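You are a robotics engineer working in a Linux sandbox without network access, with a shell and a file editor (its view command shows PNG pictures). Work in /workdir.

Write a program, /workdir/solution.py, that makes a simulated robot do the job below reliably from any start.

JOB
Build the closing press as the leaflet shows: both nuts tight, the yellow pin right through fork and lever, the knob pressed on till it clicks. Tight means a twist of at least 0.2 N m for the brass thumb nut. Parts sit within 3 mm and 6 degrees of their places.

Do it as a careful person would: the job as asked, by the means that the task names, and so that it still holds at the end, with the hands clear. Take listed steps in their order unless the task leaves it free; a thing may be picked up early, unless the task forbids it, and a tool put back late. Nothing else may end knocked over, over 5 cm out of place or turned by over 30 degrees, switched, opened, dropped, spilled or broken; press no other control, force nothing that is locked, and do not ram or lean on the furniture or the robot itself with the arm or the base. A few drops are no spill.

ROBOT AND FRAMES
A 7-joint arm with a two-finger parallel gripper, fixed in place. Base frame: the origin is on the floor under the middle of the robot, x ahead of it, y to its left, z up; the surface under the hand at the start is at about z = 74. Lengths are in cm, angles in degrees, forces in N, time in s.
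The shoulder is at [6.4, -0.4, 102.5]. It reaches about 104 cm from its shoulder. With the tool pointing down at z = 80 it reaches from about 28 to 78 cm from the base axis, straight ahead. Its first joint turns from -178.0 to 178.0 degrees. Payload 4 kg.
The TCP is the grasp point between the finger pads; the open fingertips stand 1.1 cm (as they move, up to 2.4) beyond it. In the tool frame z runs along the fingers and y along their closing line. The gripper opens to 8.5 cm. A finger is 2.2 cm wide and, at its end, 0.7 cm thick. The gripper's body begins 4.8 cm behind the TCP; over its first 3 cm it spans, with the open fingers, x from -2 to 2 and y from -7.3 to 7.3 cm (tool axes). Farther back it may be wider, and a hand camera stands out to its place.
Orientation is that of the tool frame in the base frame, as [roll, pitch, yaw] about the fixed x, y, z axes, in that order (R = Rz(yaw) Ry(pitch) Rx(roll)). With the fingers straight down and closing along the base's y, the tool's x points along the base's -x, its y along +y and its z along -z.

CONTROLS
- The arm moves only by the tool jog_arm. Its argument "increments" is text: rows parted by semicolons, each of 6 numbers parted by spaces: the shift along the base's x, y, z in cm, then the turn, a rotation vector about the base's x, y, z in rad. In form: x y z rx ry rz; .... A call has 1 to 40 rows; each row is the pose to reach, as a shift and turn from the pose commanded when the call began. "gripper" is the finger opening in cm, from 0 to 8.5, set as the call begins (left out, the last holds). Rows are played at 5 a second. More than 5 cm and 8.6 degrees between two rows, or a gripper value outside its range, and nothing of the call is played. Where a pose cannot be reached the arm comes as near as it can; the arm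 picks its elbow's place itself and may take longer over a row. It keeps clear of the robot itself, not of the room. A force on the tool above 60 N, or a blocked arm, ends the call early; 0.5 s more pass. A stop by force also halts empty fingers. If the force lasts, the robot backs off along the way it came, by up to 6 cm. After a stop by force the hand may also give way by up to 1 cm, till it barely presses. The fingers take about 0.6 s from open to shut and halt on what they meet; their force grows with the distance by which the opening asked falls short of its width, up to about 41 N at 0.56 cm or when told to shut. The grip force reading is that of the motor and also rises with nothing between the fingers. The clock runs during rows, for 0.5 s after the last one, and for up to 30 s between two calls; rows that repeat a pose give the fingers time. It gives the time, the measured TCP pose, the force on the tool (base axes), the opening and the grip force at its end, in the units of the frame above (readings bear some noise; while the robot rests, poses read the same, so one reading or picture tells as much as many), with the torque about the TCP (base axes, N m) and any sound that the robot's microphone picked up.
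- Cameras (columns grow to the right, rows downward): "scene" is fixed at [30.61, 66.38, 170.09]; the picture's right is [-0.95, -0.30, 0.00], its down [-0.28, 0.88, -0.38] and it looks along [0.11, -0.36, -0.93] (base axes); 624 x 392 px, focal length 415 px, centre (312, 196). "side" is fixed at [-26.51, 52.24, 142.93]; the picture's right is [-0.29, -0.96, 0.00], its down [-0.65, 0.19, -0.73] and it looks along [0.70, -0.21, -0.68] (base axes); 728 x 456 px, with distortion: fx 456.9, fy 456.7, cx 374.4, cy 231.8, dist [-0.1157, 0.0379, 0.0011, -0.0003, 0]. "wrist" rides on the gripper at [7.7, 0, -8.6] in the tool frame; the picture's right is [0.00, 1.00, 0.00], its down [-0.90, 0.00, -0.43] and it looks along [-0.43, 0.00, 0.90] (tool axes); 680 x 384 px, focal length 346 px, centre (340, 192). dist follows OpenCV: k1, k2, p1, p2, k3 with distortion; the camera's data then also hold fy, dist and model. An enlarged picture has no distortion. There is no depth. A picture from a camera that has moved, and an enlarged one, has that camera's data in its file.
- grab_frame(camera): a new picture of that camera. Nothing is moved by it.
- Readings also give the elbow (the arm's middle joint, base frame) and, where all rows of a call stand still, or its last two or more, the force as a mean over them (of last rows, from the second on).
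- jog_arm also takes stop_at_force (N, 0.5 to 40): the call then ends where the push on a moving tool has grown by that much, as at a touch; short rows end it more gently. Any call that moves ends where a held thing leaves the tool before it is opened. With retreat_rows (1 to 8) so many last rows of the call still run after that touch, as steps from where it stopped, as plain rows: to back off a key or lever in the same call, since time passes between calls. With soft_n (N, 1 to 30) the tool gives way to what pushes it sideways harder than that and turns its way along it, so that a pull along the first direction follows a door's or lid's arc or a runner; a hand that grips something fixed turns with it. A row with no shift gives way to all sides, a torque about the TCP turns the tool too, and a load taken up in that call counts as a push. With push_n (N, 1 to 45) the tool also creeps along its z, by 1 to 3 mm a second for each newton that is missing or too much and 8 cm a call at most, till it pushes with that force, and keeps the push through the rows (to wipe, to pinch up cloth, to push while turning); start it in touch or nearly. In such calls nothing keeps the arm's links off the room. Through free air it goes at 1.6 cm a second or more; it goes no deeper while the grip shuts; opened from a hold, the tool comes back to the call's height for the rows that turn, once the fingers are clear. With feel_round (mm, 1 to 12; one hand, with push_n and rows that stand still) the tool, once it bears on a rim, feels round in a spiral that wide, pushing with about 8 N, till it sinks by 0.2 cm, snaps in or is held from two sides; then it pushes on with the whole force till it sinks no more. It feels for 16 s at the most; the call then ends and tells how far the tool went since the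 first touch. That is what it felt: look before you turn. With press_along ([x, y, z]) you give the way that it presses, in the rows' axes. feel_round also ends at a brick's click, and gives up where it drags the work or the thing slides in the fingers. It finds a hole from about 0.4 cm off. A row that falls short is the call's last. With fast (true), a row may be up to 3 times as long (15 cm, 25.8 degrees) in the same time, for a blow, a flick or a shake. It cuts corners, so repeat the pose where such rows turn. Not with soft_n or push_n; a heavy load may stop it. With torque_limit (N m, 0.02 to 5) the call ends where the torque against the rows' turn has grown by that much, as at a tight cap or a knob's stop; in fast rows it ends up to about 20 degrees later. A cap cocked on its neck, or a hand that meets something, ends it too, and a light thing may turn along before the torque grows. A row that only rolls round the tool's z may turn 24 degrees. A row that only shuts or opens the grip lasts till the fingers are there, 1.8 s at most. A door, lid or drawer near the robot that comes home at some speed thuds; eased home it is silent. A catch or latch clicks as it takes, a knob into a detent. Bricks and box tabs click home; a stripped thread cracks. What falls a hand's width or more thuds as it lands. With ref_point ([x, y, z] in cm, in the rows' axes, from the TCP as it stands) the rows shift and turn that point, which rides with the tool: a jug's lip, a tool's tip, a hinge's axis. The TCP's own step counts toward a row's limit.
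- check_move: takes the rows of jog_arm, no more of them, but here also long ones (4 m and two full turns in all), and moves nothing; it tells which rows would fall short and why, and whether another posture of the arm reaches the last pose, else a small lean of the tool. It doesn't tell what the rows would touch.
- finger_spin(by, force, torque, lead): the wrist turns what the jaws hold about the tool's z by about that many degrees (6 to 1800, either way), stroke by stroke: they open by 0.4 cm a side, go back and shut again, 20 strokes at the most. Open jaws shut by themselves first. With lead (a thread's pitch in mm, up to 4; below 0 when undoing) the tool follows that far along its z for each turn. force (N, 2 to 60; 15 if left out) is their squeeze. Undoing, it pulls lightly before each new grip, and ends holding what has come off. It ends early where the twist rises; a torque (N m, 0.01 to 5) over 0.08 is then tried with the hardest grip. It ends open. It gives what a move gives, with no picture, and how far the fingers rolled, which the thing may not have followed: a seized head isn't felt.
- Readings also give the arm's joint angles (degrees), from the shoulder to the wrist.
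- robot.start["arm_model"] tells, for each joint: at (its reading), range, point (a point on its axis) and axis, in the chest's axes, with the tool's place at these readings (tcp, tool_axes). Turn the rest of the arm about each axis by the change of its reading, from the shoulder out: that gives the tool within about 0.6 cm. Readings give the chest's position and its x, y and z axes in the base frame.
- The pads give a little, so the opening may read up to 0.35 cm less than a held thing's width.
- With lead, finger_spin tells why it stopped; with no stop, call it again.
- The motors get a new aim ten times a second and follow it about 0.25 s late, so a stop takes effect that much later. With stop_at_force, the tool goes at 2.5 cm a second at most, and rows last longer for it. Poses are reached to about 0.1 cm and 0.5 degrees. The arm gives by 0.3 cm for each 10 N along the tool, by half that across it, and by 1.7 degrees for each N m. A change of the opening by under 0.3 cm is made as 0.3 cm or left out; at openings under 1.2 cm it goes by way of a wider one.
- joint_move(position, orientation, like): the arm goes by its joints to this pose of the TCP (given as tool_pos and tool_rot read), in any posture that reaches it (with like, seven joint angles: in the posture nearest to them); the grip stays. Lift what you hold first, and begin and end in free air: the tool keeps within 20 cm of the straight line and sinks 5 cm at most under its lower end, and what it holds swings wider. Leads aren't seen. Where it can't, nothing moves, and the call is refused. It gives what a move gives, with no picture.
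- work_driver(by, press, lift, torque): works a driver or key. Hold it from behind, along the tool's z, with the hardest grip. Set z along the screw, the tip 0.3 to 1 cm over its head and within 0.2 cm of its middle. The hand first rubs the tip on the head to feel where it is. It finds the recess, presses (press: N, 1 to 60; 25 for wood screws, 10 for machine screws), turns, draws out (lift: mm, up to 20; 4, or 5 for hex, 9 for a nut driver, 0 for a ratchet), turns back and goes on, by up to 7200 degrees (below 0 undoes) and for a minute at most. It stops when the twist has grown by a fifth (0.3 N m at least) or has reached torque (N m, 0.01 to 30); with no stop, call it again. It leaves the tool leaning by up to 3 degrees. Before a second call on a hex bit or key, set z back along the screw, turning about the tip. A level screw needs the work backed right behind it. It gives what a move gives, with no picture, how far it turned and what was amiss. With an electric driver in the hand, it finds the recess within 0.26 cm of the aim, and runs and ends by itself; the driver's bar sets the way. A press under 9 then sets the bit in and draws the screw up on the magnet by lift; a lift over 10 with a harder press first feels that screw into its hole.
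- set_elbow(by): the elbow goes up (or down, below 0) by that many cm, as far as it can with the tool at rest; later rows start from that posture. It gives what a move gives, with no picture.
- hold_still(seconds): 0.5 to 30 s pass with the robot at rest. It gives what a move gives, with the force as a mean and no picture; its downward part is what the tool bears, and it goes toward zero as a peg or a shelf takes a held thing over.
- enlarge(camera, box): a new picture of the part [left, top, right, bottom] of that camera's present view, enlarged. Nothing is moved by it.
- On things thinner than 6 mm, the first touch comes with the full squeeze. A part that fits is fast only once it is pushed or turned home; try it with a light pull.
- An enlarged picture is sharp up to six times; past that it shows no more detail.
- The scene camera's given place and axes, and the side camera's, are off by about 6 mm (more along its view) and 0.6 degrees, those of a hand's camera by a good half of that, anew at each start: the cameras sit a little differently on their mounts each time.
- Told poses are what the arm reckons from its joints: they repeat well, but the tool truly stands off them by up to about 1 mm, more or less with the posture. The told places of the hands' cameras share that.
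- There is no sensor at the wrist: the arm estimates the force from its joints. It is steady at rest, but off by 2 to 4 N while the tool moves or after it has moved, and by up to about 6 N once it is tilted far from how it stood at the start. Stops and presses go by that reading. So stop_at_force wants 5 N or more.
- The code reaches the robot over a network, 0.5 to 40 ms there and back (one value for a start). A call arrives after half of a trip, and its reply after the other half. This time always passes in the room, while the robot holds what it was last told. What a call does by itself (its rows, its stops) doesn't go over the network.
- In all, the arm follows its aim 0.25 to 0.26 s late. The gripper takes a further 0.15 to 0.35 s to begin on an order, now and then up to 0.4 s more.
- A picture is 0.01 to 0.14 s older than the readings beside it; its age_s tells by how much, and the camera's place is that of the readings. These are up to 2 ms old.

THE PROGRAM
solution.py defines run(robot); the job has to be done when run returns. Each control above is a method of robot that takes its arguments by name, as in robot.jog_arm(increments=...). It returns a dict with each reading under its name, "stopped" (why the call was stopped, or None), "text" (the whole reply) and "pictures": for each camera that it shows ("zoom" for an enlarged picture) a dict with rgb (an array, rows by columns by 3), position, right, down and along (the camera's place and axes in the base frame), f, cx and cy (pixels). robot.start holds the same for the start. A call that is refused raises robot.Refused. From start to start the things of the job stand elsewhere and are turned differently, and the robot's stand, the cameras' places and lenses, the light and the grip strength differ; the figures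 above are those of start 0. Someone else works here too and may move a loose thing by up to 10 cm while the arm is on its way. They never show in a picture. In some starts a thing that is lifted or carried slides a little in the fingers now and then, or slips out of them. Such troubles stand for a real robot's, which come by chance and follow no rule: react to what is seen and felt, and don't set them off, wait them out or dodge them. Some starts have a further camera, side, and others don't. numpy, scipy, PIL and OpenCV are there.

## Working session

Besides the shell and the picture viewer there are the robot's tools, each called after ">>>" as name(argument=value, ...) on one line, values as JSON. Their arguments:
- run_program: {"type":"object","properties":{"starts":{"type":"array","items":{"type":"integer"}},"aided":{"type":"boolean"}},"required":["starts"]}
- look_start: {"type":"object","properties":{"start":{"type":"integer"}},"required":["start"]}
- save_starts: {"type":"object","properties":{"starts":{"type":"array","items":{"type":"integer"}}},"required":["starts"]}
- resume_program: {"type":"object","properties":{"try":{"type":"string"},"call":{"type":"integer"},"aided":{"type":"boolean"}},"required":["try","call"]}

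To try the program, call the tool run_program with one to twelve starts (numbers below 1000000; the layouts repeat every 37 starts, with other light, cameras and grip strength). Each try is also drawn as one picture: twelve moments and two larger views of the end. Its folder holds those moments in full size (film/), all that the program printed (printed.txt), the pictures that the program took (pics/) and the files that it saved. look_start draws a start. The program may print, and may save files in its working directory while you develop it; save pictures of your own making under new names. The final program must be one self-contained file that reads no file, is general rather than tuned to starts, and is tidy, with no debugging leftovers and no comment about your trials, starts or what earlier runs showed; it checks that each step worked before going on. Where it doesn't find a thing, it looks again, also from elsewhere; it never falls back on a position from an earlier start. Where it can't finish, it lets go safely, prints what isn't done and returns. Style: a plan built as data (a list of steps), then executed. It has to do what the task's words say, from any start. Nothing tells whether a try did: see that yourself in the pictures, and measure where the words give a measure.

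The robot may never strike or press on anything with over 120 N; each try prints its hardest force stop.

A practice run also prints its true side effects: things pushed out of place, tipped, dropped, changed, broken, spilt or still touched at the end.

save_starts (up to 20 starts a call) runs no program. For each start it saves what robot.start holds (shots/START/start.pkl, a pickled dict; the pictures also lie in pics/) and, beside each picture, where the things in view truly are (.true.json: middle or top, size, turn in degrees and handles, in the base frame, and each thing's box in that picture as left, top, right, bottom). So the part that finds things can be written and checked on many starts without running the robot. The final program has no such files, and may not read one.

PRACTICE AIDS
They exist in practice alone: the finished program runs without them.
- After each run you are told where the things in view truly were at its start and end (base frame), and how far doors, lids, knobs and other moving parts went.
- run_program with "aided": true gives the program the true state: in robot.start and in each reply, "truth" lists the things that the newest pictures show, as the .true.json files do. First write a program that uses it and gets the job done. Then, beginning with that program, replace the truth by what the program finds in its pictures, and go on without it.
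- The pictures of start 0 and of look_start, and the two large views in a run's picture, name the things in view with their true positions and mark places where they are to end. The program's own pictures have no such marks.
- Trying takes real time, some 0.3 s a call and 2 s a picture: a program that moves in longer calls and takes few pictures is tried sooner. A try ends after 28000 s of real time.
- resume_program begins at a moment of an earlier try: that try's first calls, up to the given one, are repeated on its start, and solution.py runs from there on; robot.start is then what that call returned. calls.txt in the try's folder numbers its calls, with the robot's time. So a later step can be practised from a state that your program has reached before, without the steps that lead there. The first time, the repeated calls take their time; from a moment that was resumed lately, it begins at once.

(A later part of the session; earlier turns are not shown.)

```bash
cd /workdir && cat src/40_hand.py src/50_bench.py
```

```text
# ---------------------------------------------------------------- the arm

class Trouble(Exception):
    """A step did not go as it should."""


class GiveUp(Exception):
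    """The job cannot be finished."""


SHOULDER_AT = np.array([6.0, 0.0, 102.5])
UPPER_ARM, FOREARM, WRIST_TO_TCP = 42.1, 31.4, 30.95
NEAREST, FARTHEST, WRIST_BEND = 26.5, 71.5, 110
DOWN = pose(turn=180 * X)  # fingers down, the camera toward +x


def azimuth(point):
    return np.degrees(np.arctan2(*(point - SHOULDER_AT)[1::-1]))


def tool_pose(at, twist, lean=(0, 0, 0)):
    """Twist 0 has the camera away from the robot; the lean is a turn in axes that look away from the robot."""
    return pose(at, azimuth(at) * Z) @ pose(turn=lean) @ pose(turn=twist * Z) @ DOWN


def twist_and_lean(tool):
    local = pose(turn=-azimuth(tool[:3, 3]) * Z) @ tool @ DOWN
    lean = unit(np.cross(Z, local[:3, 2])) * angle_between(Z, local[:3, 2])
    return yaw_of(pose(turn=-lean) @ local), lean


def wrist_of(tool):
    return tool[:3, 3] - WRIST_TO_TCP * tool[:3, 2] - SHOULDER_AT


def reachable(tool):
    """Whether the arm reaches this pose with its elbow up and with room left in its joints."""
    wrist = wrist_of(tool)
    span = np.linalg.norm(wrist)
    if not NEAREST <= span <= FARTHEST:
        return False
    along = (span ** 2 + UPPER_ARM ** 2 - FOREARM ** 2) / (2 * span)
    up = unit(Z - unit(wrist) * unit(wrist)[2])
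    elbow = along * unit(wrist) + np.sqrt(UPPER_ARM ** 2 - along ** 2) * up
    return angle_between(wrist - elbow, tool[:3, 2]) <= WRIST_BEND


def drawn_in(tool):
    """The pose, shifted toward the robot where the arm is too short for it."""
    wrist = wrist_of(tool)
    excess = np.linalg.norm(wrist[:2]) - np.sqrt(FARTHEST ** 2 - wrist[2] ** 2)
    return shifted(tool, -max(excess, 0) * unit(wrist * (X + Y)))


class Hand:
    """The robot's moves and pictures, in poses. `holding` is the width of what the fingers are to keep hold of."""

    def __init__(self, robot):
        self.robot, self.mount, self.grey = robot, np.eye(4), None
        self.ceiling = robot.start['tool_pos'][2]
        self.holding, self.sounds = None, ''
        self.note(robot.start)
        self.aim = self.tool

    def note(self, reply):
        self.reply, self.opening = reply, reply['width']
        self.sounds += str(reply.get('heard') or '')
        self.tool = pose(reply['tool_pos'])
        self.tool[:3, :3] = Rotation.from_euler('xyz', reply['tool_rot'], degrees=True).as_matrix()

    def call(self, name, **arguments):
        """A control that moves the arm by its own lights."""
        self.note(getattr(self.robot, name)(**arguments))
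        self.aim = self.tool
        return self.reply

    def jog(self, path, **options):
        """Plays the poses as rows. Tells whether the last one was reached."""
        while path:
            count = sum(1 for _ in itertools.takewhile(lambda p: gap(p, self.aim)[1] < 165, path[:40]))
            rows, path = path[:count], path[count:]
            start = self.aim
            steps = [[*(p - start)[:3, 3], *np.radians(turn_of(p @ inv(start)))] for p in rows]
            text = '; '.join(' '.join(f'{value:.5f}' for value in step) for step in steps)
            self.note(self.robot.jog_arm(increments=text, **options))
            distance, angle = gap(self.tool, rows[-1])
            if self.reply['stopped'] or distance > 1.2 or angle > 4:
                line = [blend(a, b, t) for a, b in zip([start, *rows], rows) for t in np.linspace(0, 1, 21)]
                nearest = min(line, key=lambda p: gap(p, self.tool)[0])
                self.aim = nearest if np.all(np.less(gap(nearest, self.tool), (0.3, 1.5))) else self.tool
            else:
                self.aim = rows[-1]
            if self.has_lost_hold():
                raise Trouble('the part slipped out of the fingers')
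            if self.aim is not rows[-1]:
                return False
        return True

    def has_lost_hold(self):
        return self.holding is not None and self.opening < self.holding - 0.45

    def line(self, start, goal, step=4.0):
        distance, angle = gap(start, goal)
        count = int(max(distance / step, angle / 7.5)) + 1
        return [blend(start, goal, (k + 1) / count) for k in range(count)]

    def move(self, goal, step=4.0, **options):
        return self.jog(self.line(self.aim, goal, step), **options)

    def route(self, goal):
        """Up to the travelling level, round the robot and down again, the wrist never turning over its stop."""
        ends = [drawn_in(shifted(p, max(self.ceiling - p[2, 3], 0) * Z)) for p in (self.aim, goal)]
        polar = []
        for end in ends:
            at, (twist, lean) = end[:3, 3], twist_and_lean(end)
            polar.append(np.r_[azimuth(at), np.linalg.norm((at - SHOULDER_AT)[:2]), at[2], twist, lean])
        polar[0][3] -= 360 * np.round((polar[0][3] - self.reply['joint angles'][6]) / 360)
        marks = [ends[0]]
        for share in np.linspace(0, 1, 13)[1:]:
            bearing, radius, z, twist, *lean = polar[0] + share * (polar[1] - polar[0])
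            at = SHOULDER_AT * (X + Y) + apply(pose(turn=bearing * Z), [radius, 0, z])
            marks.append(drawn_in(tool_pose(at, twist, lean)))
        marks = [self.aim, *marks, goal]
        fine = [p for a, b in zip(marks, marks[1:]) for p in self.line(a, b, 0.5)]
        path = [self.aim]
        for here, ahead in zip(fine, fine[1:]):
            room = np.clip(0.8 + 0.7 * min(gap(here, self.aim)[0], gap(here, goal)[0]), 0, 4.5)
            if np.any(np.greater(gap(path[-1], ahead), (room, 8.2))):
                path.append(here)
        return [*path[1:], goal]

    def travel(self, goal, **options):
        """Goes there through free air. The arm may halt to keep clear of its own stand; then it goes on."""
        for tries_left in (2, 1, 0):
            if self.jog(self.route(goal), **options):
                break
            why = self.reply['stopped'] or 'out of reach'
            if not tries_left or self.reply['stopped'] and "robot's body" not in why:
                raise Trouble(f'the arm did not get through ({why})')
            self.lift_elbow()
        self.aim = blend(self.aim, self.tool, 0.3 if np.all(np.less(gap(self.aim, self.tool), (0.2, 0.8))) else 1)

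    def unfold(self):
        """Rises and takes the plain posture: elbow up, wrist well away from its stops."""
        at = SHOULDER_AT * (X + Y) + apply(pose(turn=azimuth(self.aim[:3, 3]) * Z), [46, 0, self.ceiling])
        twist = np.clip(self.reply['joint angles'][6], -100, 100)
        self.travel(tool_pose(at, twist), gripper=WIDE_OPEN)
        if abs(self.reply['joint angles'][2]) > 40:
            angles = Rotation.from_matrix(self.aim[:3, :3]).as_euler('xyz', degrees=True)
            with contextlib.suppress(self.robot.Refused):
                self.call('joint_move', position=at.tolist(), orientation=angles.tolist(),
                          like=[azimuth(at), 20, 0, 70, 0, 90, twist])

    def lift_elbow(self):
        if abs(self.reply['joint angles'][2]) > 30:
            self.call('set_elbow', by=10)

    def bear(self, way, force, rows, **options):
        """Pushes that way with a steady force while the tool is free to give."""
        self.jog([self.aim] * rows, push_n=force, press_along=way.tolist(), **options)
        self.aim = self.tool if self.reply['stopped'] else shifted(self.tool, 0.03 * force * way)

    def unwind(self, goal):
        """Back to that pose after a spin, the way that the wrist came."""
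        rough = twist_and_lean(goal)[0] - self.reply['joint angles'][6]
        half_way = turned(goal, -(rough + wrap(yaw_of(goal @ inv(self.aim)) - rough)) / 2 * Z)
        self.jog(self.line(self.aim, half_way) + self.line(half_way, goal))

    def grip(self, opening):
        self.jog([self.aim] * 4, gripper=float(opening))

    def fingers(self):
        """The hand as a body, for what it hides."""
        blocks = hand_blocks(self.opening, self.opening)[2:4]
        backs = [box(x, (s * (y[0] + 0.3), s * y[1]), z) for x, y, z in blocks for s in SIDES]
        return Body(pads(self.opening) + backs, self.tool)

    def picture(self, box):
        reply = self.robot.enlarge(camera='wrist', box=[float(edge) for edge in box])
        return View(reply['pictures']['zoom'], self.mount, self.grey)

    def close_up(self, points, margin=0.7):
        """A picture enlarged to hold these points and a margin (cm) round them."""
        p = apply(inv(self.tool @ WRIST_CAMERA @ self.mount), points)
        depth = np.maximum(p[:, 2:], 1)
        low, high = (np.clip(pick(FOCAL * (p[:, :2] + s * margin) / depth, axis=0) + PICTURE / 2, 0, PICTURE)
                     for pick, s in ((np.min, -1), (np.max, 1)))
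        half = PICTURE / 2 * max(*(high - low) / PICTURE, 0.3)
        middle = np.clip((low + high) / 2, half, PICTURE - half)
        return self.picture(np.round([*(middle - half), *(middle + half)]))
# ---------------------------------------------------------------- the bench

TABLE_GUESS = 74.0
OVER_FINGERS = (122, 0, 558, 245)  # the part of the wrist picture that the fingers stay out of
FINGERS = (110, 124, 570, 384)
WORK_AREA, WORK_HALF = (-3, -3, 0), (38, 30)  # round the base, in its frame
LEAFLETS_FROM, LEAFLET_SLOPE = 11, 2.05  # what stands that far behind the base is a leaflet, leaning back


Thing = namedtuple('Thing', 'part pose')


def body_of(thing):
    return Body(thing.part.solids, thing.pose)


def middle_of(thing):
    return apply(thing.pose, thing.part.middle)


def off_usual(part, at):
    """By how many degrees the part at that pose is tipped from its usual rest."""
    return abs(angle_between(at[:3, 2], Z) - angle_between(part.rests[0][:3, 2], Z))


def is_usual(thing):
    return off_usual(*thing) < 15


def better(tight, wide, part):
    """The fit with less freedom, unless the other one is clearly better."""
    return wide if wide.score > tight.score + 0.06 + max(solid.error for solid in part.solids) else tight


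class Bench:
    """What the robot knows of the table, and the looks that it takes. `hint` is a part that has just left the hand."""

    def __init__(self, hand):
        self.hand = hand
        self.frame = pose(TABLE_GUESS * Z)
        self.built, self.loose, self.hint = [], [], None

    def look(self, point, twist, distance, lean=(0, 0, 0), **options):
        """A picture of that point from the travelling level or above, the tool leaning as far as the reach asks."""
        ray = WRIST_CAMERA[:3, :3] @ unit(np.r_[np.reshape(OVER_FINGERS, (2, 2)).mean(0) - PICTURE / 2, FOCAL])
        for extra in sorted(range(-50, 41, 5), key=abs):
            tool = tool_pose(point, twist, np.add(lean, extra * Y)) @ pose(-WRIST_CAMERA[:3, 3] - distance * ray)
            along = tool[:3, :3] @ ray
            tool = shifted(tool, along * max(self.hand.ceiling - tool[2, 3], 0) / along[2])
            if reachable(tool):
                self.hand.travel(tool, **options)
                self.hand.lift_elbow()
                return self.hand.picture(OVER_FINGERS)
        raise Trouble('no place to look from')

    def find_base(self):
        hand = self.hand
        hand.ceiling = TABLE_GUESS + 40
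        hand.unfold()
        first = azimuth(hand.aim[:3, 3])
        for bearing in (first + turn for turn in (0, 40, -40, 80, -80, 120, -120)):
            if abs(bearing) > 120:
                continue
            centre = pose(SHOULDER_AT * (X + Y) + TABLE_GUESS * Z, bearing * Z) @ pose(56 * X)
            wide = self.look(centre[:3, 3], 0, 66)
            for guess, score in Plan([wide], centre, (24, 40), 0.25).spot(BASE, pose(), 2):
                if score > 0.3 and self.confirm_base(guess):
                    return
        raise Trouble('the base of the press is not to be seen')

    def confirm_base(self, guess):
        """Checks the guess from near by; then measures the base and the camera's mount together."""
        hand = self.hand
        if guess[:2, 1] @ (guess[:3, 3] - SHOULDER_AT)[:2] < 0:
            guess = turned(guess, 180 * Z)
        views = [self.look(guess[:3, 3], 0, 48)]
        fit = fit_body(views, Body(BASE.solids, guess), (1.2, 1.2, 0.6, 0, 0, 4))
        if fit.score < 0.6:
            return False
        hand.ceiling = fit.pose[2, 3] + 23
        middle = fit.pose[:3, 3] + 3 * Z
        views += [self.look(middle, *how) for how in (
            (-60, 42, -22 * X), (-100, 29), (0, 29, -25 * Y), (100, 29), (60, 42, 22 * X))]
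        fingers = hand.picture(FINGERS)
        fingers.told = inv(hand.tool) @ fingers.told
        hand.mount, self.frame = calibrate(views, [(fingers, hand.opening)], fit.pose, np.eye(4))
        plate = apply(self.frame, [(x, y, PLATE) for x in (-3, 0, 3) for y in (-3, 3)])
        hand.grey = np.median([v.tones(v.project(plate)) for v in views], axis=(0, 1))
        self.built = [Thing(BASE, self.frame)]
        return True

    def candidates(self, views, plan, part, rest, taken):
        """Where the part may lie that way, the likeliest first, leaving out the room of the things `taken`."""
        found = []
        for at, edges in plan.spot(part, rest, 10):
            middle = middle_of(Thing(part, at))
            column = middle + np.arange(-2, 3)[:, None] * Z
            if all(body_of(other).distance(column).min() > 0.3 for other in taken):
                found.append((edges * (0.3 + colour_share(views, Body(part.solids, at))), at))
        return [(merit, Thing(part, at)) for merit, at in sorted(found, key=lambda f: -f[0]) if merit > 0.4]

    def scan(self, twist=80):
        """Views of the whole work area, each spot from two sides."""
        spots = [(x, y) for x in (-23, -2, 19) for y in (-16, 9)]
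        return [self.look(apply(self.frame, [x, y, 0]), side * twist, 42)
                for side in (1, -1) for x, y in spots[::side]]

    def plan_for(self, part, views, centre, half):
        return Plan(views, self.frame @ pose(centre), half, 0.25 if np.ptp(part.skin) > 8 else 0.14)

    def survey(self, wanted, twist=80):
        """Looks over the whole work area and notes where the wanted parts lie. Gives the views."""
        views = self.scan(twist)
        fine, coarse = (self.plan_for(part, views, WORK_AREA, WORK_HALF) for part in (PIN, RAM))
        self.loose = []
        for part in (p for p in PLAINEST_FIRST if p in wanted):
            plan = coarse if np.ptp(part.skin) > 8 else fine
            found = self.candidates(views, plan, part, part.rests[0], self.built + self.loose)
            self.loose += [thing for _, thing in found[:wanted.count(part)]]
        return views

    def likeliest(self, views, part, centre, half, taken):
        """Where in that patch the part may lie, whichever way up."""
        plan = self.plan_for(part, views, centre, half)
        found = [pair for rest in part.rests for pair in self.candidates(views, plan, part, rest, taken)[:2]]
        return [thing for _, thing in sorted(found, key=lambda pair: -pair[0])]

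    def whereabouts(self, part, wanted):
        """The places that are worth a closer look for the part: as noted, then from new looks over the table."""
        hint, self.hint = self.hint, None
        yield from [thing for thing in (hint, *self.loose) if thing and thing.part is part]
        for twist in (80, 35):
            views = self.survey(wanted, twist)
            others = [thing for thing in self.loose if thing.part is not part]
            for taken in (self.built + others, self.built):
                yield from self.likeliest(views, part, WORK_AREA, WORK_HALF, taken)[:2]

    def measure(self, views, guess):
        """Fits a guess to the views, lying flat or propped up. Gives how well it shows there, and the thing."""
        others = [body_of(o) for o in self.built + self.loose if 1 < gap(o.pose, guess.pose)[0] < 14]
        turn = 0 if on_end(guess.pose) and not guess.part.fold else 5
        pivot = pose(middle_of(guess))
        flat, propped = (fit_body(views, body_of(guess), spread, others, pivot=pivot)
                         for spread in ((0.3, 0.3, 0.1, 0, 0, turn), (0.4, 0.4, 0.4, 8, 8, turn)))
        fit = better(flat, propped, guess.part)
        found = Thing(guess.part, fit.pose)
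        return fit.score * (colour_share(views, body_of(found), others) > 0.3), found

    def examine(self, thing):
        """Looks at a noted thing from three sides. Gives it as it lies now (or None), and what stands round it."""
        part, middle = thing.part, middle_of(thing)
        side = np.sign(self.hand.reply['joint angles'][6]) or 1
        views = [self.look(middle, side * twist, 33, gripper=WIDE_OPEN) for twist in (95, 0, -95)]
        self.loose = [other for other in self.loose if other.part is not part or gap(other.pose, thing.pose)[0] > 1]
        score, found = self.measure(views, thing)
        if score < 0.8:
            taken = self.built + [other for other in self.loose if other.part is part]
            for guess in self.likeliest(views, part, apply(inv(self.frame), middle) * (X + Y), (16, 16), taken):
                other_score, other = self.measure(views, guess)
                if other_score + 0.1 * is_usual(other) > score + 0.1 * is_usual(found) + 0.02:
                    score, found = other_score, other
        if score < 0.55:
            return None, None
        self.loose.insert(0, found)
        return found, self.obstacles(views, found)

    def clearing(self, part):
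        """A free place on the table within easy reach, and what stands round it."""
        views = self.scan()
        plan = Plan(views, self.frame @ pose(WORK_AREA), WORK_HALF, 0.25)
        mat, seen = np.sum([plan.flat(v, v.has_colour('mat').astype(np.float32), 0) for v in views], axis=0)
        room = plan.cell * cv2.distanceTransform((mat > 0.5 * seen + 0.1).astype(np.uint8), cv2.DIST_L2, 3)
        rows, columns = np.indices(room.shape)
        places = apply(plan.corner, plan.cell * np.stack([columns, rows, 0 * rows], -1))
        reach = np.linalg.norm((places - SHOULDER_AT)[..., :2], axis=-1)
        merit = np.minimum(room, np.ptp(part.skin) / 2 + 7) - 0.2 * np.abs(reach - 50).clip(6)
        merit -= 20 * (apply(inv(self.frame), places)[..., 1] > LEAFLETS_FROM - 5)
        place = self.frame.copy()
        place[:3, 3] = places.reshape(-1, 3)[merit.argmax()]
        return place, self.obstacles(views, Thing(part, place))

    def obstacles(self, views, thing):
        """Points on all that stands near the thing: the known bodies, and the room that no view sees through."""
        known = [other for other in self.built + self.loose if gap(other.pose, thing.pose)[0] < 30]
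        steps, levels = np.arange(-14, 14.1, 0.4), np.arange(0.4, 16, 0.5)
        grid = np.stack(np.meshgrid(steps, steps, levels, indexing='ij'), -1)
        local = grid + apply(inv(self.frame), middle_of(thing)) * (X + Y)
        grid = apply(self.frame, local)
        seen, free = np.zeros((2, *grid.shape[:3]), int)
        for view in views:
            pixels = view.project(grid)
            shown = view.shows(pixels)
            columns, rows = np.rint(pixels[shown]).astype(int).T
            seen += shown
            free[shown] |= ~strange_pixels(view, [body_of(other) for other in known])[rows, columns]
        full = (seen > 1) & ~free.astype(bool)
        foot = full[:, :, :2].any(2)
        inside = 0.4 * cv2.distanceTransform(foot.astype(np.uint8), cv2.DIST_L2, 3)
        behind = steps - np.maximum.accumulate(np.where(free[:, :, :2].all(2), steps, -20), axis=1)
        tallest = np.where(local[:, :, 0, 1] > LEAFLETS_FROM, 1 + LEAFLET_SLOPE * behind, 6 + 1.4 * inside)
        full &= levels < (tallest * foot)[..., None]
        shell = full & ~ndimage.binary_erosion(full, border_value=1)
        return np.vstack([grid[shell], *(body_of(other).skin() for other in known if other is not thing)])


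def strange_pixels(view, bodies):
    """Where a view shows neither the table, nor what lies beyond its edge, nor one of these bodies."""
    def disc(size):
        return cv2.getStructuringElement(cv2.MORPH_ELLIPSE, (size, size))

    def hull(mask, pixels):
        cv2.fillConvexPoly(mask, cv2.convexHull(np.clip(pixels, -3000, 3000).astype(np.int32)), 1)

    mat = cv2.morphologyEx(view.has_colour('mat').astype(np.uint8), cv2.MORPH_OPEN, disc(3))
    table, known = np.zeros((2, *mat.shape), np.uint8)
    hull(table, np.argwhere(mat)[:, ::-1] if mat.any() else np.zeros((1, 2)))
    pale = view.has_colour('steel') & (view.tones()[..., 2] - view.grey[2] > -0.4)
    pale = cv2.morphologyEx(cv2.morphologyEx(pale.astype(np.uint8), cv2.MORPH_OPEN, disc(5)), cv2.MORPH_CLOSE, disc(61))
    for body in bodies:
        for solid in body.solids:
            hull(known, view.project(apply(body.pose, solid.skin())))
    strange = (table | pale) & (1 - mat) & (1 - cv2.dilate(known, disc(13)))
    return cv2.morphologyEx(strange, cv2.MORPH_OPEN, disc(7)).astype(bool)
```

```bash
cd /workdir && cat src/60_grip.py src/70_build.py
```

```text
# ---------------------------------------------------------------- choosing a grip

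PLAY = 1.0  # how much wider than a part the fingers open
MARGINS = np.array([0.12, 0.12, 0.15, 0.3, 0.4, 0.4, 0.4, 0.4, 0.4, 0.5])  # the least room round each of hand_blocks
LEANS = range(-50, 51, 5)

# tool: the pose that takes the part; in_hand: the part in the tool frame; seat: the part where it is let go.
Grip = namedtuple('Grip', 'cost tool width in_hand seat')


def lowest(tool, width):
    """The height of the hand's lowest point."""
    ends = hand_blocks(width, width + PLAY)
    ends[:, 1, 0] = -ends[:, 1, 1]
    return tool[2, 3] + (ends * tool[2, :3, None]).min(2).sum(1).min()


def effort(tool, width, obstacles, table):
    """How awkward a tool pose is, with the fingers round a part of that width; inf where it cannot be."""
    twist, lean = twist_and_lean(tool)
    if abs(twist) > 160 or not reachable(tool) or lowest(tool, width) < table + 0.1:
        return np.inf
    blocks = hand_blocks(width, width + PLAY)
    local = apply(inv(tool), obstacles)
    local[:, 1] = np.abs(local[:, 1])
    outside = np.maximum(blocks[:, None, :, 0] - local, local - blocks[:, None, :, 1]).clip(0)
    room = (np.sqrt(np.einsum('ijk,ijk->ij', outside, outside).min(1, initial=99)) / MARGINS).min()
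    if room < 1:
        return np.inf
    stretch = np.linalg.norm(wrist_of(tool))
    return (np.linalg.norm(lean) + 40 / min(room, 5) + 0.02 * abs(twist) + 0.6 * max(abs(twist) - 120, 0)
            + 2 * max(stretch - FARTHEST + 3, NEAREST + 2 - stretch, 0))


def closings(part, at, axis):
    """The level lines along which the fingers can shut on the part's axis."""
    if part.fold or axis is Z:
        return [s * at[:3, :3] @ axis for s in SIDES if abs(at[2, :3] @ axis) < 0.2]
    if on_end(at):
        return [pose(turn=yaw * Z)[:3, 1] for yaw in range(0, 360, 15)]
    return [s * np.cross(Z, at[:3, 2]) for s in SIDES]


def pinching(point, closing, width, lean=0):
    """The tool pose that has this point between its pads."""
    y = unit(closing * (X + Y))
    tool = np.eye(4)
    tool[:3] = np.column_stack([np.cross(y, -Z), y, -Z, point])
    return tool @ pose(turn=lean * Y) @ pose((PAD_POINT - fingertip(width)) * Z)


def squeezed(part, in_hand, axis):
    """The part in the tool frame once the pads have set it straight."""
    if not part.fold and axis is not Z:
        in_hand = in_hand @ pose(turn=np.degrees(np.arctan2(-in_hand[1, 0], in_hand[1, 1])) * Z)
    across = in_hand[:3, :3] @ axis
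    return turned(in_hand, np.degrees(np.cross(across, np.sign(across[1]) * Y)), apply(in_hand, part.middle))


def holds(thing):
    """All ways to take the thing, the plainest first: (what speaks against it, its pose, the hold, closing, lean)."""
    part, at = thing
    either_end = [at, at @ pose(part.flip * Z, 180 * Y)] if part.flip else [at]
    return sorted(((15 * min(rank, 1) + abs(lean), end, hold, closing, lean)
                   for end in either_end if not part.flip or end[2, 2] > -0.5
                   for rank, hold in enumerate(part.holds)
                   for closing in closings(part, end, hold[1]) for lean in LEANS), key=lambda way: way[0])


def best_grip(thing, around, seats, seat_effort, table):
    """The grip that is least awkward at both ends, or None. seat_effort(tool, width) rates the far end."""
    best, far_end = None, {}
    near = around[np.linalg.norm(around - middle_of(thing), axis=1) < 22]
    for against, at, (point, axis, width), closing, lean in holds(thing):
        if best and against + 16 > best.cost:
            break
        tool = pinching(apply(at, point), closing, width, lean)
        tool = shifted(tool, np.clip(table + 0.16 - lowest(tool, width), 0, 1.3) * Z)
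        in_hand = squeezed(thing.part, inv(tool) @ at, axis)
        key = tuple(np.round(in_hand, 2).flat)
        if key not in far_end:
            far_end[key] = min((seat_effort(seat @ inv(in_hand), width), k) for k, seat in enumerate(seats))
        cost, index = far_end[key]
        if cost < (best.cost if best else np.inf):
            cost += against - abs(lean) + effort(tool, width, near, table)
        if cost < (best.cost if best else np.inf):
            best = Grip(cost, tool, width, in_hand, seats[index])
    return best
# ---------------------------------------------------------------- building

PITCH = 1.25  # mm, the posts' thread
TIGHT, TIGHTEN_TO = 0.22, 0.3  # N m: the least twist that a nut has to take, and the twist aimed at
TOUCH, FIRM = 7, 12  # N: where a guarded move ends, in free air and in a fit


def variants(part, seat, round_step=15):
    """The poses in which the part fills its seat equally well."""
    return [seat @ pose(turn=turn * Z) for turn in np.arange(0, 360, 360 / part.fold if part.fold else round_step)]


class Builder:
    """Fetches parts and fits them. `held` is the part in the fingers, with its pose in the tool frame."""

    def __init__(self, robot):
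        self.hand = Hand(robot)
        self.bench = Bench(self.hand)
        self.held, self.taken_from = None, None

    @property
    def table(self):
        return self.bench.frame[2, 3]

    def host(self, step):
        return next(thing for thing in self.bench.built if thing.part is step.host)

    def carried(self):
        return Thing(self.held.part, self.hand.tool @ self.held.pose)

    def in_the_way(self, but=None):
        """What may hide things from the hand's camera."""
        things = [thing for thing in self.bench.built if thing is not but]
        return [self.hand.fingers(), *(body_of(thing) for thing in things)]

    # ---- fetching

    def find(self, part, wanted):
        for thing in self.bench.whereabouts(part, wanted):
            found, around = self.bench.examine(thing)
            if found:
                return found, around
        raise GiveUp(f'the {part.name} is not to be seen')

    def fetch(self, step, wanted):
        """Ends with the part in the fingers, held so that it can go into its seat. Gives the seat, in the host's frame."""
        host = self.host(step).pose
        press = np.vstack([body_of(thing).skin() for thing in self.bench.built])

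        def seat_effort(tool, width):
            sight = 0 if step.camera is None else 15 * (1 - tool[:3, 0] @ host[:3, :3] @ step.camera)
            return effort(shifted(tool, step.drop * Z), width, press, self.table) + sight

        for _ in range(4):
            thing, around = self.find(step.part, wanted)
            grip = best_grip(thing, around, variants(step.part, host @ step.seat), seat_effort, self.table)
            if grip:
                self.take(thing, grip)
                return inv(host) @ grip.seat
            self.lay_out(thing, around)
        raise Trouble(f'the {step.part.name} cannot be gripped for its seat')

    def lay_out(self, thing, around):
        """Moves a part that cannot be gripped for its seat to a free place, as near to its usual rest as can be."""
        part = thing.part
        place, there = self.bench.clearing(part)

        def seat_effort(tool, width):
            return effort(shifted(tool, 0.1 * Z), width, there, self.table) + abs(twist_and_lean(tool)[1][1])

        for rest in sorted(part.rests, key=lambda rest: off_usual(part, rest)):
            seats = [seat for yaw in range(0, 360, 30) for seat in variants(part, place @ pose(turn=yaw * Z) @ rest, 180)]
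            grip = best_grip(thing, around, seats, seat_effort, self.table)
            if grip:
                self.take(thing, grip)
                return self.set_down(grip.seat)
        raise Trouble(f'the fingers have no room at the {part.name}')

    def take(self, thing, grip):
        hand, part = self.hand, thing.part
        top = body_of(thing).skin()[:, 2].max()
        rise = (min(top - lowest(grip.tool, grip.width), 3) + 1.8) * Z
        hand.travel(shifted(grip.tool, rise), gripper=grip.width + PLAY)
        view, others = hand.close_up(body_of(thing).skin(), 1.2), self.in_the_way()
        turn = 0 if on_end(thing.pose) and not part.fold else 2
        fit = fit_body([view], body_of(thing), (0.15, 0.15, 0, 0, 0, turn), others, pivot=pose(middle_of(thing)))
        if fit.score < 0.45 or colour_share([view], Body(part.solids, fit.pose), others) < 0.2:
            raise Trouble(f'the {part.name} is no longer where it was')
        tool = fit.pose @ inv(thing.pose) @ grip.tool
        hand.move(shifted(tool, rise))
        if not hand.move(tool, step=0.5, stop_at_force=TOUCH):
            raise Trouble(f'the fingers met something on the way to the {part.name}')
        hand.grip(0)
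        if not -0.45 < hand.opening - grip.width < 0.2:
            raise Trouble(f'the fingers missed the {part.name}')
        self.bench.loose = [other for other in self.bench.loose if other is not thing]
        hand.sounds = ''
        self.held, self.taken_from, hand.holding = Thing(part, grip.in_hand), tool @ grip.in_hand, hand.opening
        hand.move(shifted(hand.aim, 1.5 * Z), step=0.8)
        self.check_hold((0.15, 0.04, 0.04, 1.5, 0.8, 1))

    def check_hold(self, expected=(0.02, 0.02, 0.02, 0.3, 0.3, 0.3)):
        """Measures how the part sits in the fingers."""
        hand, part = self.hand, self.held.part
        body = body_of(self.carried())
        view = hand.close_up(body.skin())
        pivot = hand.tool @ pose((fingertip(hand.holding) - PAD_POINT) * Z)
        fits = (fit_body([view], body, spread, self.in_the_way(), pivot=pivot)
                for spread in (expected, (0.4, 0.04, 0.4, 5, 10, 3)))
        self.held = Thing(part, inv(hand.tool) @ better(*fits, part).pose)

    def set_down(self, at):
        hand, part = self.hand, self.held.part
        hand.travel(shifted(at @ inv(self.held.pose), 2.5 * Z))
        self.check_hold()
        tool = at @ inv(self.held.pose)
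        hand.move(shifted(tool, 1.2 * Z))
        hand.move(shifted(tool, -0.05 * Z), step=0.2, stop_at_force=TOUCH)
        self.bench.hint = Thing(part, at)
        self.let_go()

    def let_go(self):
        hand = self.hand
        self.held, hand.holding = None, None
        hand.grip(min(hand.opening + PLAY, WIDE_OPEN))
        hand.move(shifted(hand.aim, 2.5 * Z), step=1)

    def recover(self):
        """Gets the hand empty and free after a mishap."""
        if self.held and not self.hand.has_lost_hold():
            with contextlib.suppress(Trouble):
                return self.set_down(self.taken_from)
        if self.held:
            part, at = self.held.part, middle_of(self.carried())
            self.bench.hint = Thing(part, pose([*at[:2], self.table]) @ part.rests[0])
        self.let_go()

    # ---- fitting

    def sight_host(self, step, thing):
        """The host's pose as the hand's camera sees it from here, past the thing that is being fitted."""
        host = self.host(step)
        view = self.hand.close_up(body_of(host).skin())
        others = [*self.in_the_way(but=host), body_of(thing)]
        fit = fit_body([view], body_of(host), (0.1, 0.1, 0.1, step.play, 0, 0.4 + step.play), others)
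        return fit.pose if fit.score > 0.5 else host.pose

    def line_up(self, step, seat):
        """Brings the part just short of where it enters. Gives the tool pose that has it home, and the way out."""
        hand, host = self.hand, self.host(step).pose
        out = (host @ seat)[:3, 2]
        ready = shifted(host @ seat @ inv(self.held.pose), (step.entry + 1.2) * out)
        hand.move(ready) if gap(hand.aim, ready)[0] < 2 else hand.travel(ready)
        self.check_hold()
        home = self.sight_host(step, self.carried()) @ seat @ inv(self.held.pose)
        hand.move(shifted(home, (step.entry + 0.8) * out))
        hand.move(shifted(home, (step.entry + 0.3) * out), step=0.25, stop_at_force=TOUCH)
        return home, out

    def advance(self, home, out, until, force=TOUCH, step=0.12):
        """Goes along the axis, at the most till `until` is left. Gives what is left to go."""
        hand = self.hand
        hand.move(shifted(hand.aim, (until - (hand.aim - home)[:3, 3] @ out) * out), step=step, stop_at_force=force)
        return (hand.tool - home)[:3, 3] @ out

    def work_in(self, home, out, until):
        """Goes in till `until` is left, feeling its way where the part catches. Gives what is left to go."""
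        left = self.advance(home, out, until - 0.15)
        for _ in range(3):
            note('left', left)
            if left < until + 0.15:
                break
            self.hand.bear(-out, 8, 5, feel_round=3)
            left = self.advance(home, out, until - 0.15, FIRM)
        return left

    def insert(self, step, seat):
        """Slides the held part in and lets go of it. Where it sticks, it is drawn back and lined up anew."""
        for _ in range(3):
            home, out = self.line_up(step, seat)
            if self.work_in(home, out, step.drop) < step.drop + 0.4:
                return self.let_go()
            if self.advance(home, out, step.entry + 1.2, 2 * FIRM, 0.3) < step.entry:
                self.let_go()
                break
        raise Trouble(f'the {step.part.name} sticks')

    def come_to(self, step, seat, height, width, clear):
        """Brings the empty hand upright to `clear` short of a point on the seated part's axis, that far from its foot.

        Gives the tool pose that has the point between pads of that width, and the way out.
        """
        hand, host = self.hand, self.host(step).pose
        out = (host @ seat)[:3, 2]
        tools = [pinching(apply(host @ seat, height * Z), side * host[:3, 1], width) for side in SIDES]
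        tool = min(tools, key=lambda tool: abs(twist_and_lean(tool)[0] - 20))
        ready, opening = shifted(tool, clear * out), width and width + PLAY
        hand.move(ready, gripper=opening) if np.all(np.less(gap(hand.aim, ready), 3)) else hand.travel(ready, gripper=opening)
        home = self.sight_host(step, Thing(step.part, host @ seat)) @ inv(host) @ tool
        hand.move(shifted(home, clear * out))
        return home, out

    def screw_tight(self, step, seat):
        hand = self.hand
        home, out = self.come_to(step, seat, 1.25, 2.65, 3.5)
        left = self.advance(home, out, 0.7, step=0.5)
        for _ in range(8):
            reply = hand.call('finger_spin', by=720, lead=PITCH, torque=TIGHTEN_TO)
            left = max(left - reply['fingers rolled'] / 3600 * PITCH, 0)
            hand.unwind(shifted(home, left * out))
            if reply['stopped'] and 'twist' not in reply['stopped']:
                raise Trouble(f"the nut would not turn ({reply['stopped']})")
            if (reply['stopped'] or not left) and self.last_twist() > TIGHT and self.last_twist() > TIGHT:
                return self.let_go()
        raise Trouble('the nut does not come tight')

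    def last_twist(self):
        """Tightens the nut between the open fingers by one slow stroke. Gives the twist (N m) that it took."""
        hand, start, opening = self.hand, self.hand.aim, self.hand.opening
        hand.grip(0)
        hand.jog([start @ pose(turn=angle * Z) for angle in range(3, 40, 3)], torque_limit=TIGHTEN_TO + 0.15)
        twist = hand.reply['moment'][2]
        hand.grip(opening)
        hand.jog([hand.aim @ pose(turn=angle * Z) for angle in (3, 6)])
        note('twist', twist, hand.reply['moment'][2])
        twist -= hand.reply['moment'][2]
        hand.move(start)
        return twist

    def push_home(self, step, seat):
        home, out = self.come_to(step, seat, 4.9, 0, step.entry + 0.6)
        left = self.advance(home, out, -1, 15, 0.2)
        note('pushed', left)
        self.advance(home, out, left + 0.6, 2 * FIRM, 0.3)

    def press_on(self, step, seat):
        home, out = self.come_to(step, seat, 3.3, 0, step.entry + 1.5)
        for force in (22, 30, 38):
            self.advance(home, out, -3, force, 0.15)
            self.advance(home, out, 1.2, 40, 0.3)
            if 'snap' in self.hand.sounds or 'click' in self.hand.sounds:
                return
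        raise Trouble('the knob has not clicked')

    def inspect(self, step, seat):
        """Looks at the seat from two sides. Gives the part as it sits there or short of there, or None."""
        bench, host = self.bench, self.host(step)
        seated = Thing(step.part, host.pose @ seat)
        side = np.sign(self.hand.reply['joint angles'][6]) or 1
        views = [bench.look(middle_of(seated), side * 70, 26, 30 * s * X - 28 * Y, gripper=WIDE_OPEN) for s in SIDES]
        for view in views:
            others = [body_of(thing) for thing in (seated, *bench.built) if thing is not host]
            fit = fit_body([view], body_of(host), (0.2, 0.2, 0.2, 0, 0, 0.4), others)
            view.pose = host.pose @ inv(fit.pose) @ view.pose
        best, others = Fit(None, 0.5, 0), [body_of(thing) for thing in bench.built]
        for short in np.arange(0, step.entry + 0.5, 0.8):
            at = seated.pose @ pose(short * Z)
            fit = fit_body(views, Body(step.part.solids, at), (0.15, 0.15, 0.4, 3, 3, 3 * bool(step.part.fold)),
                           others, pivot=at @ pose(step.part.middle))
            if fit.score > best.score + 0.05 and colour_share(views, Body(step.part.solids, fit.pose), others) > 0.25:
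                best = fit
            if best.score > 0.75:
                break
        return Thing(step.part, best.pose) if best.count else None

    def do(self, step, wanted):
        """Carries a step through, going back as far as a mishap makes it needful."""
        seat, secured = None, False
        for _ in range(8):
            try:
                if seat is None:
                    seat, secured = self.fetch(step, wanted), False
                    self.insert(step, seat)
                seated, found = Thing(step.part, self.host(step).pose @ seat), self.inspect(step, seat)
                if found and step.secure and not secured:
                    step.secure(self, step, seat)
                    secured, found = True, self.inspect(step, seat)
                note('verdict', found and (middle_of(found) - middle_of(seated), gap(found.pose, seated.pose)[1]))
                if found and np.linalg.norm(middle_of(found) - middle_of(seated)) < 0.25 and gap(found.pose, seated.pose)[1] < 5:
                    self.bench.hint = None
                    return self.bench.built.append(seated)
                secured = False
                if not (found and step.secure):
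                    seat, self.bench.hint = None, found or self.bench.hint or seated
            except Trouble:
                self.recover()
        raise GiveUp(f'the {step.part.name} does not go into its place')


# seat: the part's pose in the frame of its host; entry: how far it travels from where it enters to its seat;
# drop: how far short of its seat it is let go; secure: what the empty hand does to it then;
# camera: the side, in the host's frame, from which the seat shows best; play: degrees that the host can turn.
Step = namedtuple('Step', 'name part host seat entry drop secure camera play', defaults=(0, None, None, 0))

PLAN = [
    Step('die into the pocket', DIE, BASE, pose((0, 0, 0.8)), 0.8),
    Step('left spring', SPRING, BASE, pose((-POST_X, 0, PLATE)), 11.1, drop=1.6),
    Step('right spring', SPRING, BASE, pose((POST_X, 0, PLATE)), 11.1, drop=1.6),
    Step('ram bar onto the posts', RAM, BASE, pose((0, 0, 6.1)), 6.6),
    Step('punch into the ram bar', PUNCH, RAM, pose((0, 0, -1.4)), 2.8, drop=0.3),
    Step('left spacer', SPACER, BASE, pose((-POST_X, 0, 7.5)), 5.2),
    Step('right spacer', SPACER, BASE, pose((POST_X, 0, 7.5)), 5.2),
    Step('bridge onto the posts', BRIDGE, BASE, pose((0, 0, 9.6)), 3.1),
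    Step('left thumb nut', NUT, BASE, pose((-POST_X, 0, 11)), 1.7, drop=0.85, secure=Builder.screw_tight),
    Step('right thumb nut', NUT, BASE, pose((POST_X, 0, 11)), 1.7, drop=0.85, secure=Builder.screw_tight),
    Step('push rod into the bridge', ROD, BRIDGE, pose((0, 0, -1.1)), 2.5),
    Step('lever into the fork', LEVER, BRIDGE, pose((0, 4, 2.8)), 2.2, camera=Y),
    Step('pin through fork and lever', PIN, BRIDGE, pose((-1.2, 4, 3.8), 90 * Y), 2.6, secure=Builder.push_home, camera=X),
    Step('knob onto the lever', KNOB, LEVER, pose((0, -10.85, 1.4)), 1.3, drop=0.5, secure=Builder.press_on, camera=Y, play=1),
]


def set_up(builder):
    builder.bench.find_base()
    builder.bench.survey([step.part for step in PLAN])


def do_step(builder, index):
    builder.do(PLAN[index], [step.part for step in PLAN[index:]])


def run(robot):
    builder = Builder(robot)
    set_up(builder)
    for index in range(len(PLAN)):
        do_step(builder, index)
```

```bash
cd /workdir && cat x/log.py res.sh lg.sh tr.sh show.py t_ng.py sub.py dev.py
```

```text
import pickle as _pickle, sys as _sys, time as _time, traceback as _tb
np.set_printoptions(precision=2, suppress=True, linewidth=200)
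_log = open('log.txt', 'w', buffering=1)
_S = dict(calls=0, pics=0, fits=[], builder=None, truth=None)
def note(*a):
    print(*[np.round(x, 3) if isinstance(x, (float, np.ndarray)) else x for x in a], file=_log)
_KIND = {'brass die': DIE, 'ram bar': RAM, 'black punch': PUNCH, 'blue bridge': BRIDGE, 'push rod': ROD, 'steel lever': LEVER,
         'yellow pivot pin': PIN, 'return spring': SPRING, 'red spacer': SPACER, 'black ball knob': KNOB, 'brass thumb nut': NUT}
_CENTRE = {'die': (0, 0, 1.1), 'ram bar': (0, 0, .7), 'punch': (0, 0, 1.9), 'bridge': (0, 1.75, 2.5), 'push rod': (0, 0, 1.95), 'lever': (0, -5.25, 1.35),
           'pin': (0, 0, 1.9), 'spring': (0, 0, 2.25), 'spacer': (0, 0, 1.05), 'knob': (0, 0, 1.25), 'thumb nut': (0, 0, .75)}
def _truth_of(part, at):
    c = apply(at, _CENTRE[part.name]); T = [t for t in _S['truth'] or [] if _KIND.get(t['name']) is part]
    if not T: return ''
    t = min(T, key=lambda t: np.linalg.norm(c - t['centre']))
    T = _S['builder'].hand.tool
    if _S['builder'].held and _S['builder'].held.part is part: return f"inhand err {T[:3, :3].T @ (t['centre'] - c)} at {apply(inv(T), t['centre']).round(2)} tilt {t.get('tilt')}"
    return f"truth-fit {np.round(t['centre'] - c, 2)} tilt {t.get('tilt')} yaw {t.get('yaw')}"
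class _Robot:
    def __init__(s, r): s.r = r; s.start = r.start; s.Refused = r.Refused
    def __getattr__(s, n):
        def f(**k):
            r = getattr(s.r, n)(**k); _S['calls'] += 1
            if r.get('truth'): _S['truth'] = r['truth']
            if n == 'enlarge': _S['pics'] += 1
            elif n != 'check_move':
                who = '<'.join(fr.name for fr in _tb.extract_stack()[-2:-7:-1] if fr.name not in ('jog', 'move', 'call', 'run', 'f', '_run'))
                extra = {a: (np.round(b, 2).tolist()) for a, b in k.items() if a not in ('increments', 'like', 'orientation', 'press_along')}
                std = ('stopped', 'text', 'time_s', 'tool_pos', 'tool_rot', 'wrist_force', 'moment', 'width', 'grasp_force', 'joint angles', 'elbow', 'truth', 'pictures', 'chest position', 'chest axes', 'mean force', "joints allow a turn about the tool's z of")
                odd = {a: b for a, b in r.items() if a not in std and not a.startswith('stopped in')}
                if ('look' not in who and 'travel' not in who) or r['stopped'] or r.get('heard') or abs(r['joint angles'][2]) > 60:
                    note(f"  #{_S['calls']} t{r['time_s']:.0f} {n if n != 'jog_arm' else ''} {who} {extra or ''} p{r['tool_pos']} F{r['wrist_force']} w{r['width']} q3={r['joint angles'][2]:.0f} q7={r['joint angles'][6]:.0f}", (r['stopped'] or '').replace("the force on the tool changed by as much as was asked; the commanded pose now lies on the row's line, as far along as the tool got", 'touch'), odd or '')
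            return r
        return f
_View_init = View.__init__
def _vi(s, *a, **k): _View_init(s, *a, **k); s.number = _S['pics']
View.__init__ = _vi
_fit_body = fit_body
def _name(solids): return next((p for p in [BASE] + PLAINEST_FIRST if p.solids is solids), None)
def fit_body(views, body, spread, others=(), rounds=2, pivot=None):
    fit = _fit_body(views, body, spread, others, rounds, pivot)
    who = _sys._getframe(1).f_code.co_name; who = _sys._getframe(2).f_code.co_name if who == '<genexpr>' else who; part = _name(body.solids)
    if who != 'calibrate':
        pv = pose(body.pose[:3, 3]) if pivot is None else pivot; d = inv(pv) @ fit.pose @ inv(body.pose) @ pv
        note(f" fit{len(_S['fits'])} {who} {part and part.name} score {fit.score:.2f} n{fit.count} d{d[:3, 3].round(2)} r{turn_of(d).round(1)}", _truth_of(part, fit.pose) if part and part is not BASE else '')
        _S['fits'].append(dict(who=who, part=part and part.name, pics=[v.number for v in views], cams=[v.pose for v in views], grey=views[0].grey, pose=body.pose, spread=spread, pivot=pivot, fit=tuple(fit),
                               others=[((_name(o.solids).name if _name(o.solids) else _S['builder'].hand.opening), o.pose) for o in others]))
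    return fit
_B_init = Builder.__init__
def _bi(s, r): _B_init(s, r); _S['builder'] = s
Builder.__init__ = _bi
_best = best_grip
def best_grip(thing, around, *a):
    t = _time.process_time(); g = _best(thing, around, *a)
    if g: note(' grip cost %.0f' % g.cost, 'pick', np.hstack(twist_and_lean(g.tool))[:3].round(), 'place', np.hstack(twist_and_lean(g.seat @ inv(g.in_hand)))[:3].round(), 'r', np.linalg.norm((g.tool[:3, 3] - SHOULDER_AT)[:2]), len(around), 'cpu', _time.process_time() - t)
    else: note(' no grip'); _pickle.dump((thing.part.name, thing.pose, around), open('nogrip.pkl', 'wb'))
    return g
_T_init = Trouble.__init__
def _ti(s, *a): note('TROUBLE', *a); Exception.__init__(s, *a)
Trouble.__init__ = _ti
_PARTS = {p.name: p for p in [BASE] + PLAINEST_FIRST}
def _dump(b, tag):
    th = lambda L: [(t.part.name, t.pose) for t in L]
    _pickle.dump(dict(call=_S['calls'], frame=b.bench.frame, built=th(b.bench.built), loose=th(b.bench.loose), mount=b.hand.mount, grey=b.hand.grey, ceiling=b.hand.ceiling, aim=b.hand.aim,
                      held=b.held and th([b.held]), width=b.hand.holding), open(f'state_{tag}.pkl', 'wb'))
def _restore(b, run, tag):
    d = _pickle.load(open(f'/workdir/runs/{run}/state_{tag}.pkl', 'rb')); th = lambda L: [Thing(_PARTS[n], p) for n, p in L]
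    b.bench.frame, b.bench.built, b.bench.loose = d['frame'], th(d['built']), th(d['loose'])
    b.hand.mount, b.hand.grey, b.hand.ceiling, b.hand.aim = d['mount'], d['grey'], d['ceiling'], d['aim']
    b.held = d['held'] and th(d['held'])[0]; b.hand.holding = b.held and d['width']; _S['calls'] = d['call']
_do_step = do_step
def do_step(b, index):
    note('STEP', index, PLAN[index].name, 'call', _S['calls']); _dump(b, index); _do_step(b, index); _dump(b, index + 1); note('DONE', index, 'call', _S['calls'])
_run = run
def run(robot):
    t = _time.time()
    try: _run(_Robot(robot))
    except (Trouble, GiveUp) as e: print('Trouble', e); note('GAVE UP', e)
    finally:
        b = _S['builder']
        _pickle.dump(dict(pics=_S["pics"], fits=_S["fits"], frame=b.bench.frame, mount=b.hand.mount), open('fits.pkl', 'wb'))
        print('real', round(_time.time() - t), 'cpu', round(_time.process_time()), 'pics', _S['pics'])
#!/bin/bash
# res.sh RUN FROM TO [extra files]: build a program that goes on from step FROM of that run
cd /workdir; echo "RUN, FROM, TO = '$1', $2, $3" > x/arg.py; r=$1; f=$2; shift 3; ./build.sh x/log.py x/arg.py x/res.py "$@" >/dev/null
python3 -c "import pickle; print('call', pickle.load(open('runs/$r/state_$f.pkl','rb'))['call'])"
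#!/bin/bash
# lg.sh RUN [width]: the log without the routine moves
grep -v "#.* line_up<\|let_go<\|travel<look\|#.* take<fetch\|grip<take\|^DONE" /workdir/runs/$1/log.txt | sed 's/<do_step//g; s/<do / /; s/stop_at_force/saf/; s/; the commanded pose is now the measured one//; s/<genexpr>/held/; s/  */ /g' | cut -c1-${2:-210}
#!/bin/bash
# tr.sh PREFIX: troubles per run
for d in runs/$1*; do echo "== $(basename $d)"; grep "^STEP\|TROUBLE\|GAVE\|heard\|no grip" $d/log.txt | sed 's/^STEP \([0-9]*\).*call \([0-9]*\)/S\1@\2/; s/.*heard.: .\([a-z ]*\).*/[\1]/; s/^TROUBLE//' | cut -c1-90 | uniq -c | awk '{c=$1; $1=""; printf "%s%s;", $0, (c>1? " x" c : "")}' | sed 's/\( S[0-9]*@[0-9]*;\)*\( S[0-9]*@[0-9]*;\)/\2/g' | cut -c1-${2:-600}; echo; done
"""show.py run idx... : overlays of logged fits"""
from dev import *
PARTS={p.name:p for p in [BASE]+PLAINEST_FIRST}
def fingers_body(w,P):
    h=Hand.__new__(Hand); h.opening=w; h.tool=P; return h.fingers()
def getfit(run,i):
    D=pickle.load(open(f'/workdir/runs/{run}/fits.pkl','rb')); f=D['fits'][i]
    fs=sorted(glob.glob(f'/workdir/runs/{run}/pics/*zoom.png'),key=lambda s:int(os.path.basename(s).split('_')[0]))
    V=[]
    for n,c in zip(f['pics'],f['cams']):
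        v=load(fs[n-1+(len(fs)-D.get("pics",len(fs)))],None,f['grey']); v.pose=c; V.append(v)
    O=[Body(PARTS[n].solids,p) if isinstance(n,str) else fingers_body(n,p) for n,p in f['others']]
    return f,V,O,PARTS[f['part']]
if __name__=='__main__':
    run=sys.argv[1]; ims=[];lab=[]
    for a in sys.argv[2:]:
        if '_' in a: run=a; continue
        f,V,O,part=getfit(run,int(a))
        for v in V: ims.append(draw(v,[Body(part.solids,f['fit'][0])],O)); lab.append(f"{run} {a} {f['who']} {f['fit'][1]:.2f}")
    mont(ims,3,'/workdir/v/a.png',1,lab)
from show import *
run=sys.argv[1]; i=int(sys.argv[2])
name,P,around=pickle.load(open(f'runs/{run}/nogrip.pkl','rb'))
f,V,O,part=getfit(run,i)
ims=[]
for v in V:
    im=v.rgb[:,:,::-1].copy()
    ims.append(im.copy())
for v in V:
    im=v.rgb[:,:,::-1].copy()
    for p,z in zip(v.project(around),around[:,2]):
        if v.shows(p): cv2.circle(im,tuple(np.rint(p).astype(int).tolist()),0,(0,int(min(255,(z-74)*25)),255),-1)
    ims.append(im)
mont(ims,3,'v/a.png',1)
def sub(f,a,b):
    f='/workdir/'+f; s=open(f).read(); assert s.count(a)==1,(f,s.count(a),a); open(f,'w').write(s.replace(a,b))
def cut(f,a,e,b=''):
    f='/workdir/'+f; s=open(f).read(); i=s.index(a); j=s.index(e,i+1) if e else len(s); open(f,'w').write(s[:i]+b+s[j:])
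G,M,V,S,H,B,R,U,L=['src/10_geom.py','src/20_models.py','src/30_vision.py','src/35_spot.py','src/40_hand.py','src/50_bench.py','src/60_grip.py','src/70_build.py','x/log.py']
import glob,json,pickle,os,sys
import numpy as np
np.set_printoptions(precision=3,suppress=True,linewidth=170)
for _f in sorted(glob.glob('/workdir/src/*.py')): exec(compile(open(_f).read(),_f,'exec'))
from mont import mont
def loadpic(f):
    j=json.load(open(f[:-3]+'json')); j['rgb']=cv2.imread(f)[:,:,::-1].copy(); return j
def load(f,mount=None,grey=None): return View(loadpic(f),mount,grey)
def draw(view,bodies,others=(),k=1,im=None,col=(0,255,255)):
    if im is None: im=cv2.resize(view.rgb[:,:,::-1],None,fx=k,fy=k,interpolation=cv2.INTER_CUBIC)
    for b in bodies:
        e=Edges(view,b,others,3)
        if not len(e.points): continue
        o,w=e.match(np.zeros(len(e.points)),1.6)
        for p,ww in zip(e.pixels,w):
            cv2.circle(im,tuple(np.rint(((p+0.5)*k-0.5)*8).astype(int).tolist()),7,col if ww>0.2 else (255,0,255),-1,cv2.LINE_AA,3)
    return im
import inspect
def shape_fit(views,fn,P,pspread,mount=None,fixed=(),sig=0.1,iters=5,others=(),per_view=0.02):
    allp={k:v.default for k,v in inspect.signature(fn).parameters.items()}
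    names=[k for k in allp if k not in fixed]
    d=np.array([allp[k] for k in names],float); ps=np.maximum(np.array(pspread,float),1e-5)
    nv=len(views); offs=np.zeros((nv,3)); cams=[v.pose for v in views]
    mk=lambda d: fn(**{**allp,**dict(zip(names,d))})
    for it in range(iters):
        S=mk(d);E=[];J=[];idx=[]
        for k,v in enumerate(views):
            v.pose=shifted(cams[k],offs[k]); e=Edges(v,Body(S,P),others,8,900)
            if not len(e.points): continue
            eye=apply(inv(P),v.eye); step=max(3/v.scale(P[:3,3]),sum(s.half.sum() for s in S if s.drawn)*3/900)
            al=lambda S:np.vstack([s.outline(eye,step)[0] for s in S if s.drawn])
            A=al(S); j=np.array([np.argmin(np.abs(A-p).sum(1)) for p in e.points]); cols=[]
            for h in np.eye(len(d))*1e-6:
                B=al(mk(d+h)); sg=1
                if len(B)!=len(A): B=al(mk(d-h)); sg=-1
                cols.append(sg*(B[j]-A[j])/1e-6 if len(B)==len(A) else 0*A[j])
            E.append(e);idx.append(k);J.append(np.stack(cols,-1))
        def travel(x):
            P2=P@pose(x[:3],x[3:6]); o=x[6+len(d):].reshape(-1,3)
            return [((e.view.project(apply(P2,e.points+j@x[6:6+len(d)]),shifted(cams[k],offs[k]+o[k]))-e.pixels)*e.normals).sum(1) for e,j,k in zip(E,J,idx)]
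        sp=np.r_[ps,np.full(len(d),sig),np.full(3*nv,max(per_view,1e-5))]
        x=refine(E,travel,np.zeros(len(sp)),sp,(4,3,2,1.5,1) if it<2 else (1.5,1,0.8))
        P=P@pose(x[:3],x[3:6]); d=d+x[6:6+len(d)]; offs+=x[6+len(d):].reshape(-1,3)
    for k,v in enumerate(views): v.pose=shifted(cams[k],offs[k])
    print({k:round(float(a),3) for k,a in zip(names,d)},' pose',P[:3,3],turn_of(P))
    return mk(d),P
KIND={'brass die':DIE,'ram bar':RAM,'black punch':PUNCH,'blue bridge':BRIDGE,'push rod':ROD,'steel lever':LEVER,'yellow pivot pin':PIN,'return spring':SPRING,'red spacer':SPACER,'black ball knob':KNOB,'brass thumb nut':NUT}
def truth_pose(t,z=74.0):
    k=KIND[t['name']]; P=pose([*t['centre'][:2],z],t['yaw']*Z)
    if k is BRIDGE: P=P@pose(-1.75*Y)
    if k is LEVER: P=P@pose(5.25*Y)
    if k is PIN: P=P@PIN.rests[0]
    return P
def survey_of(run):
    S=pickle.load(open(f'/workdir/runs/{run}/state.pkl','rb'))
    fs=sorted(glob.glob(f'/workdir/runs/{run}/pics/*zoom.png'))
    S['views']=[load(f,S['mount']) for f in fs[-12:]]; S['cal']=[load(f,S['mount']) for f in fs[-19:-13]]
    g=np.median([np.median(v.tones(v.project(apply(S['frame'],[(x,y,1.6) for x in(-3,0,3) for y in(-3,3)]))),0) for v in S['cal']],0)
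    for v in S['views']+S['cal']: v.grey=g
    S['parts']=[(KIND[t['name']],truth_pose(t,S['frame'][2,3])) for t in S['truth'] if t['name'] in KIND]
    return S
```

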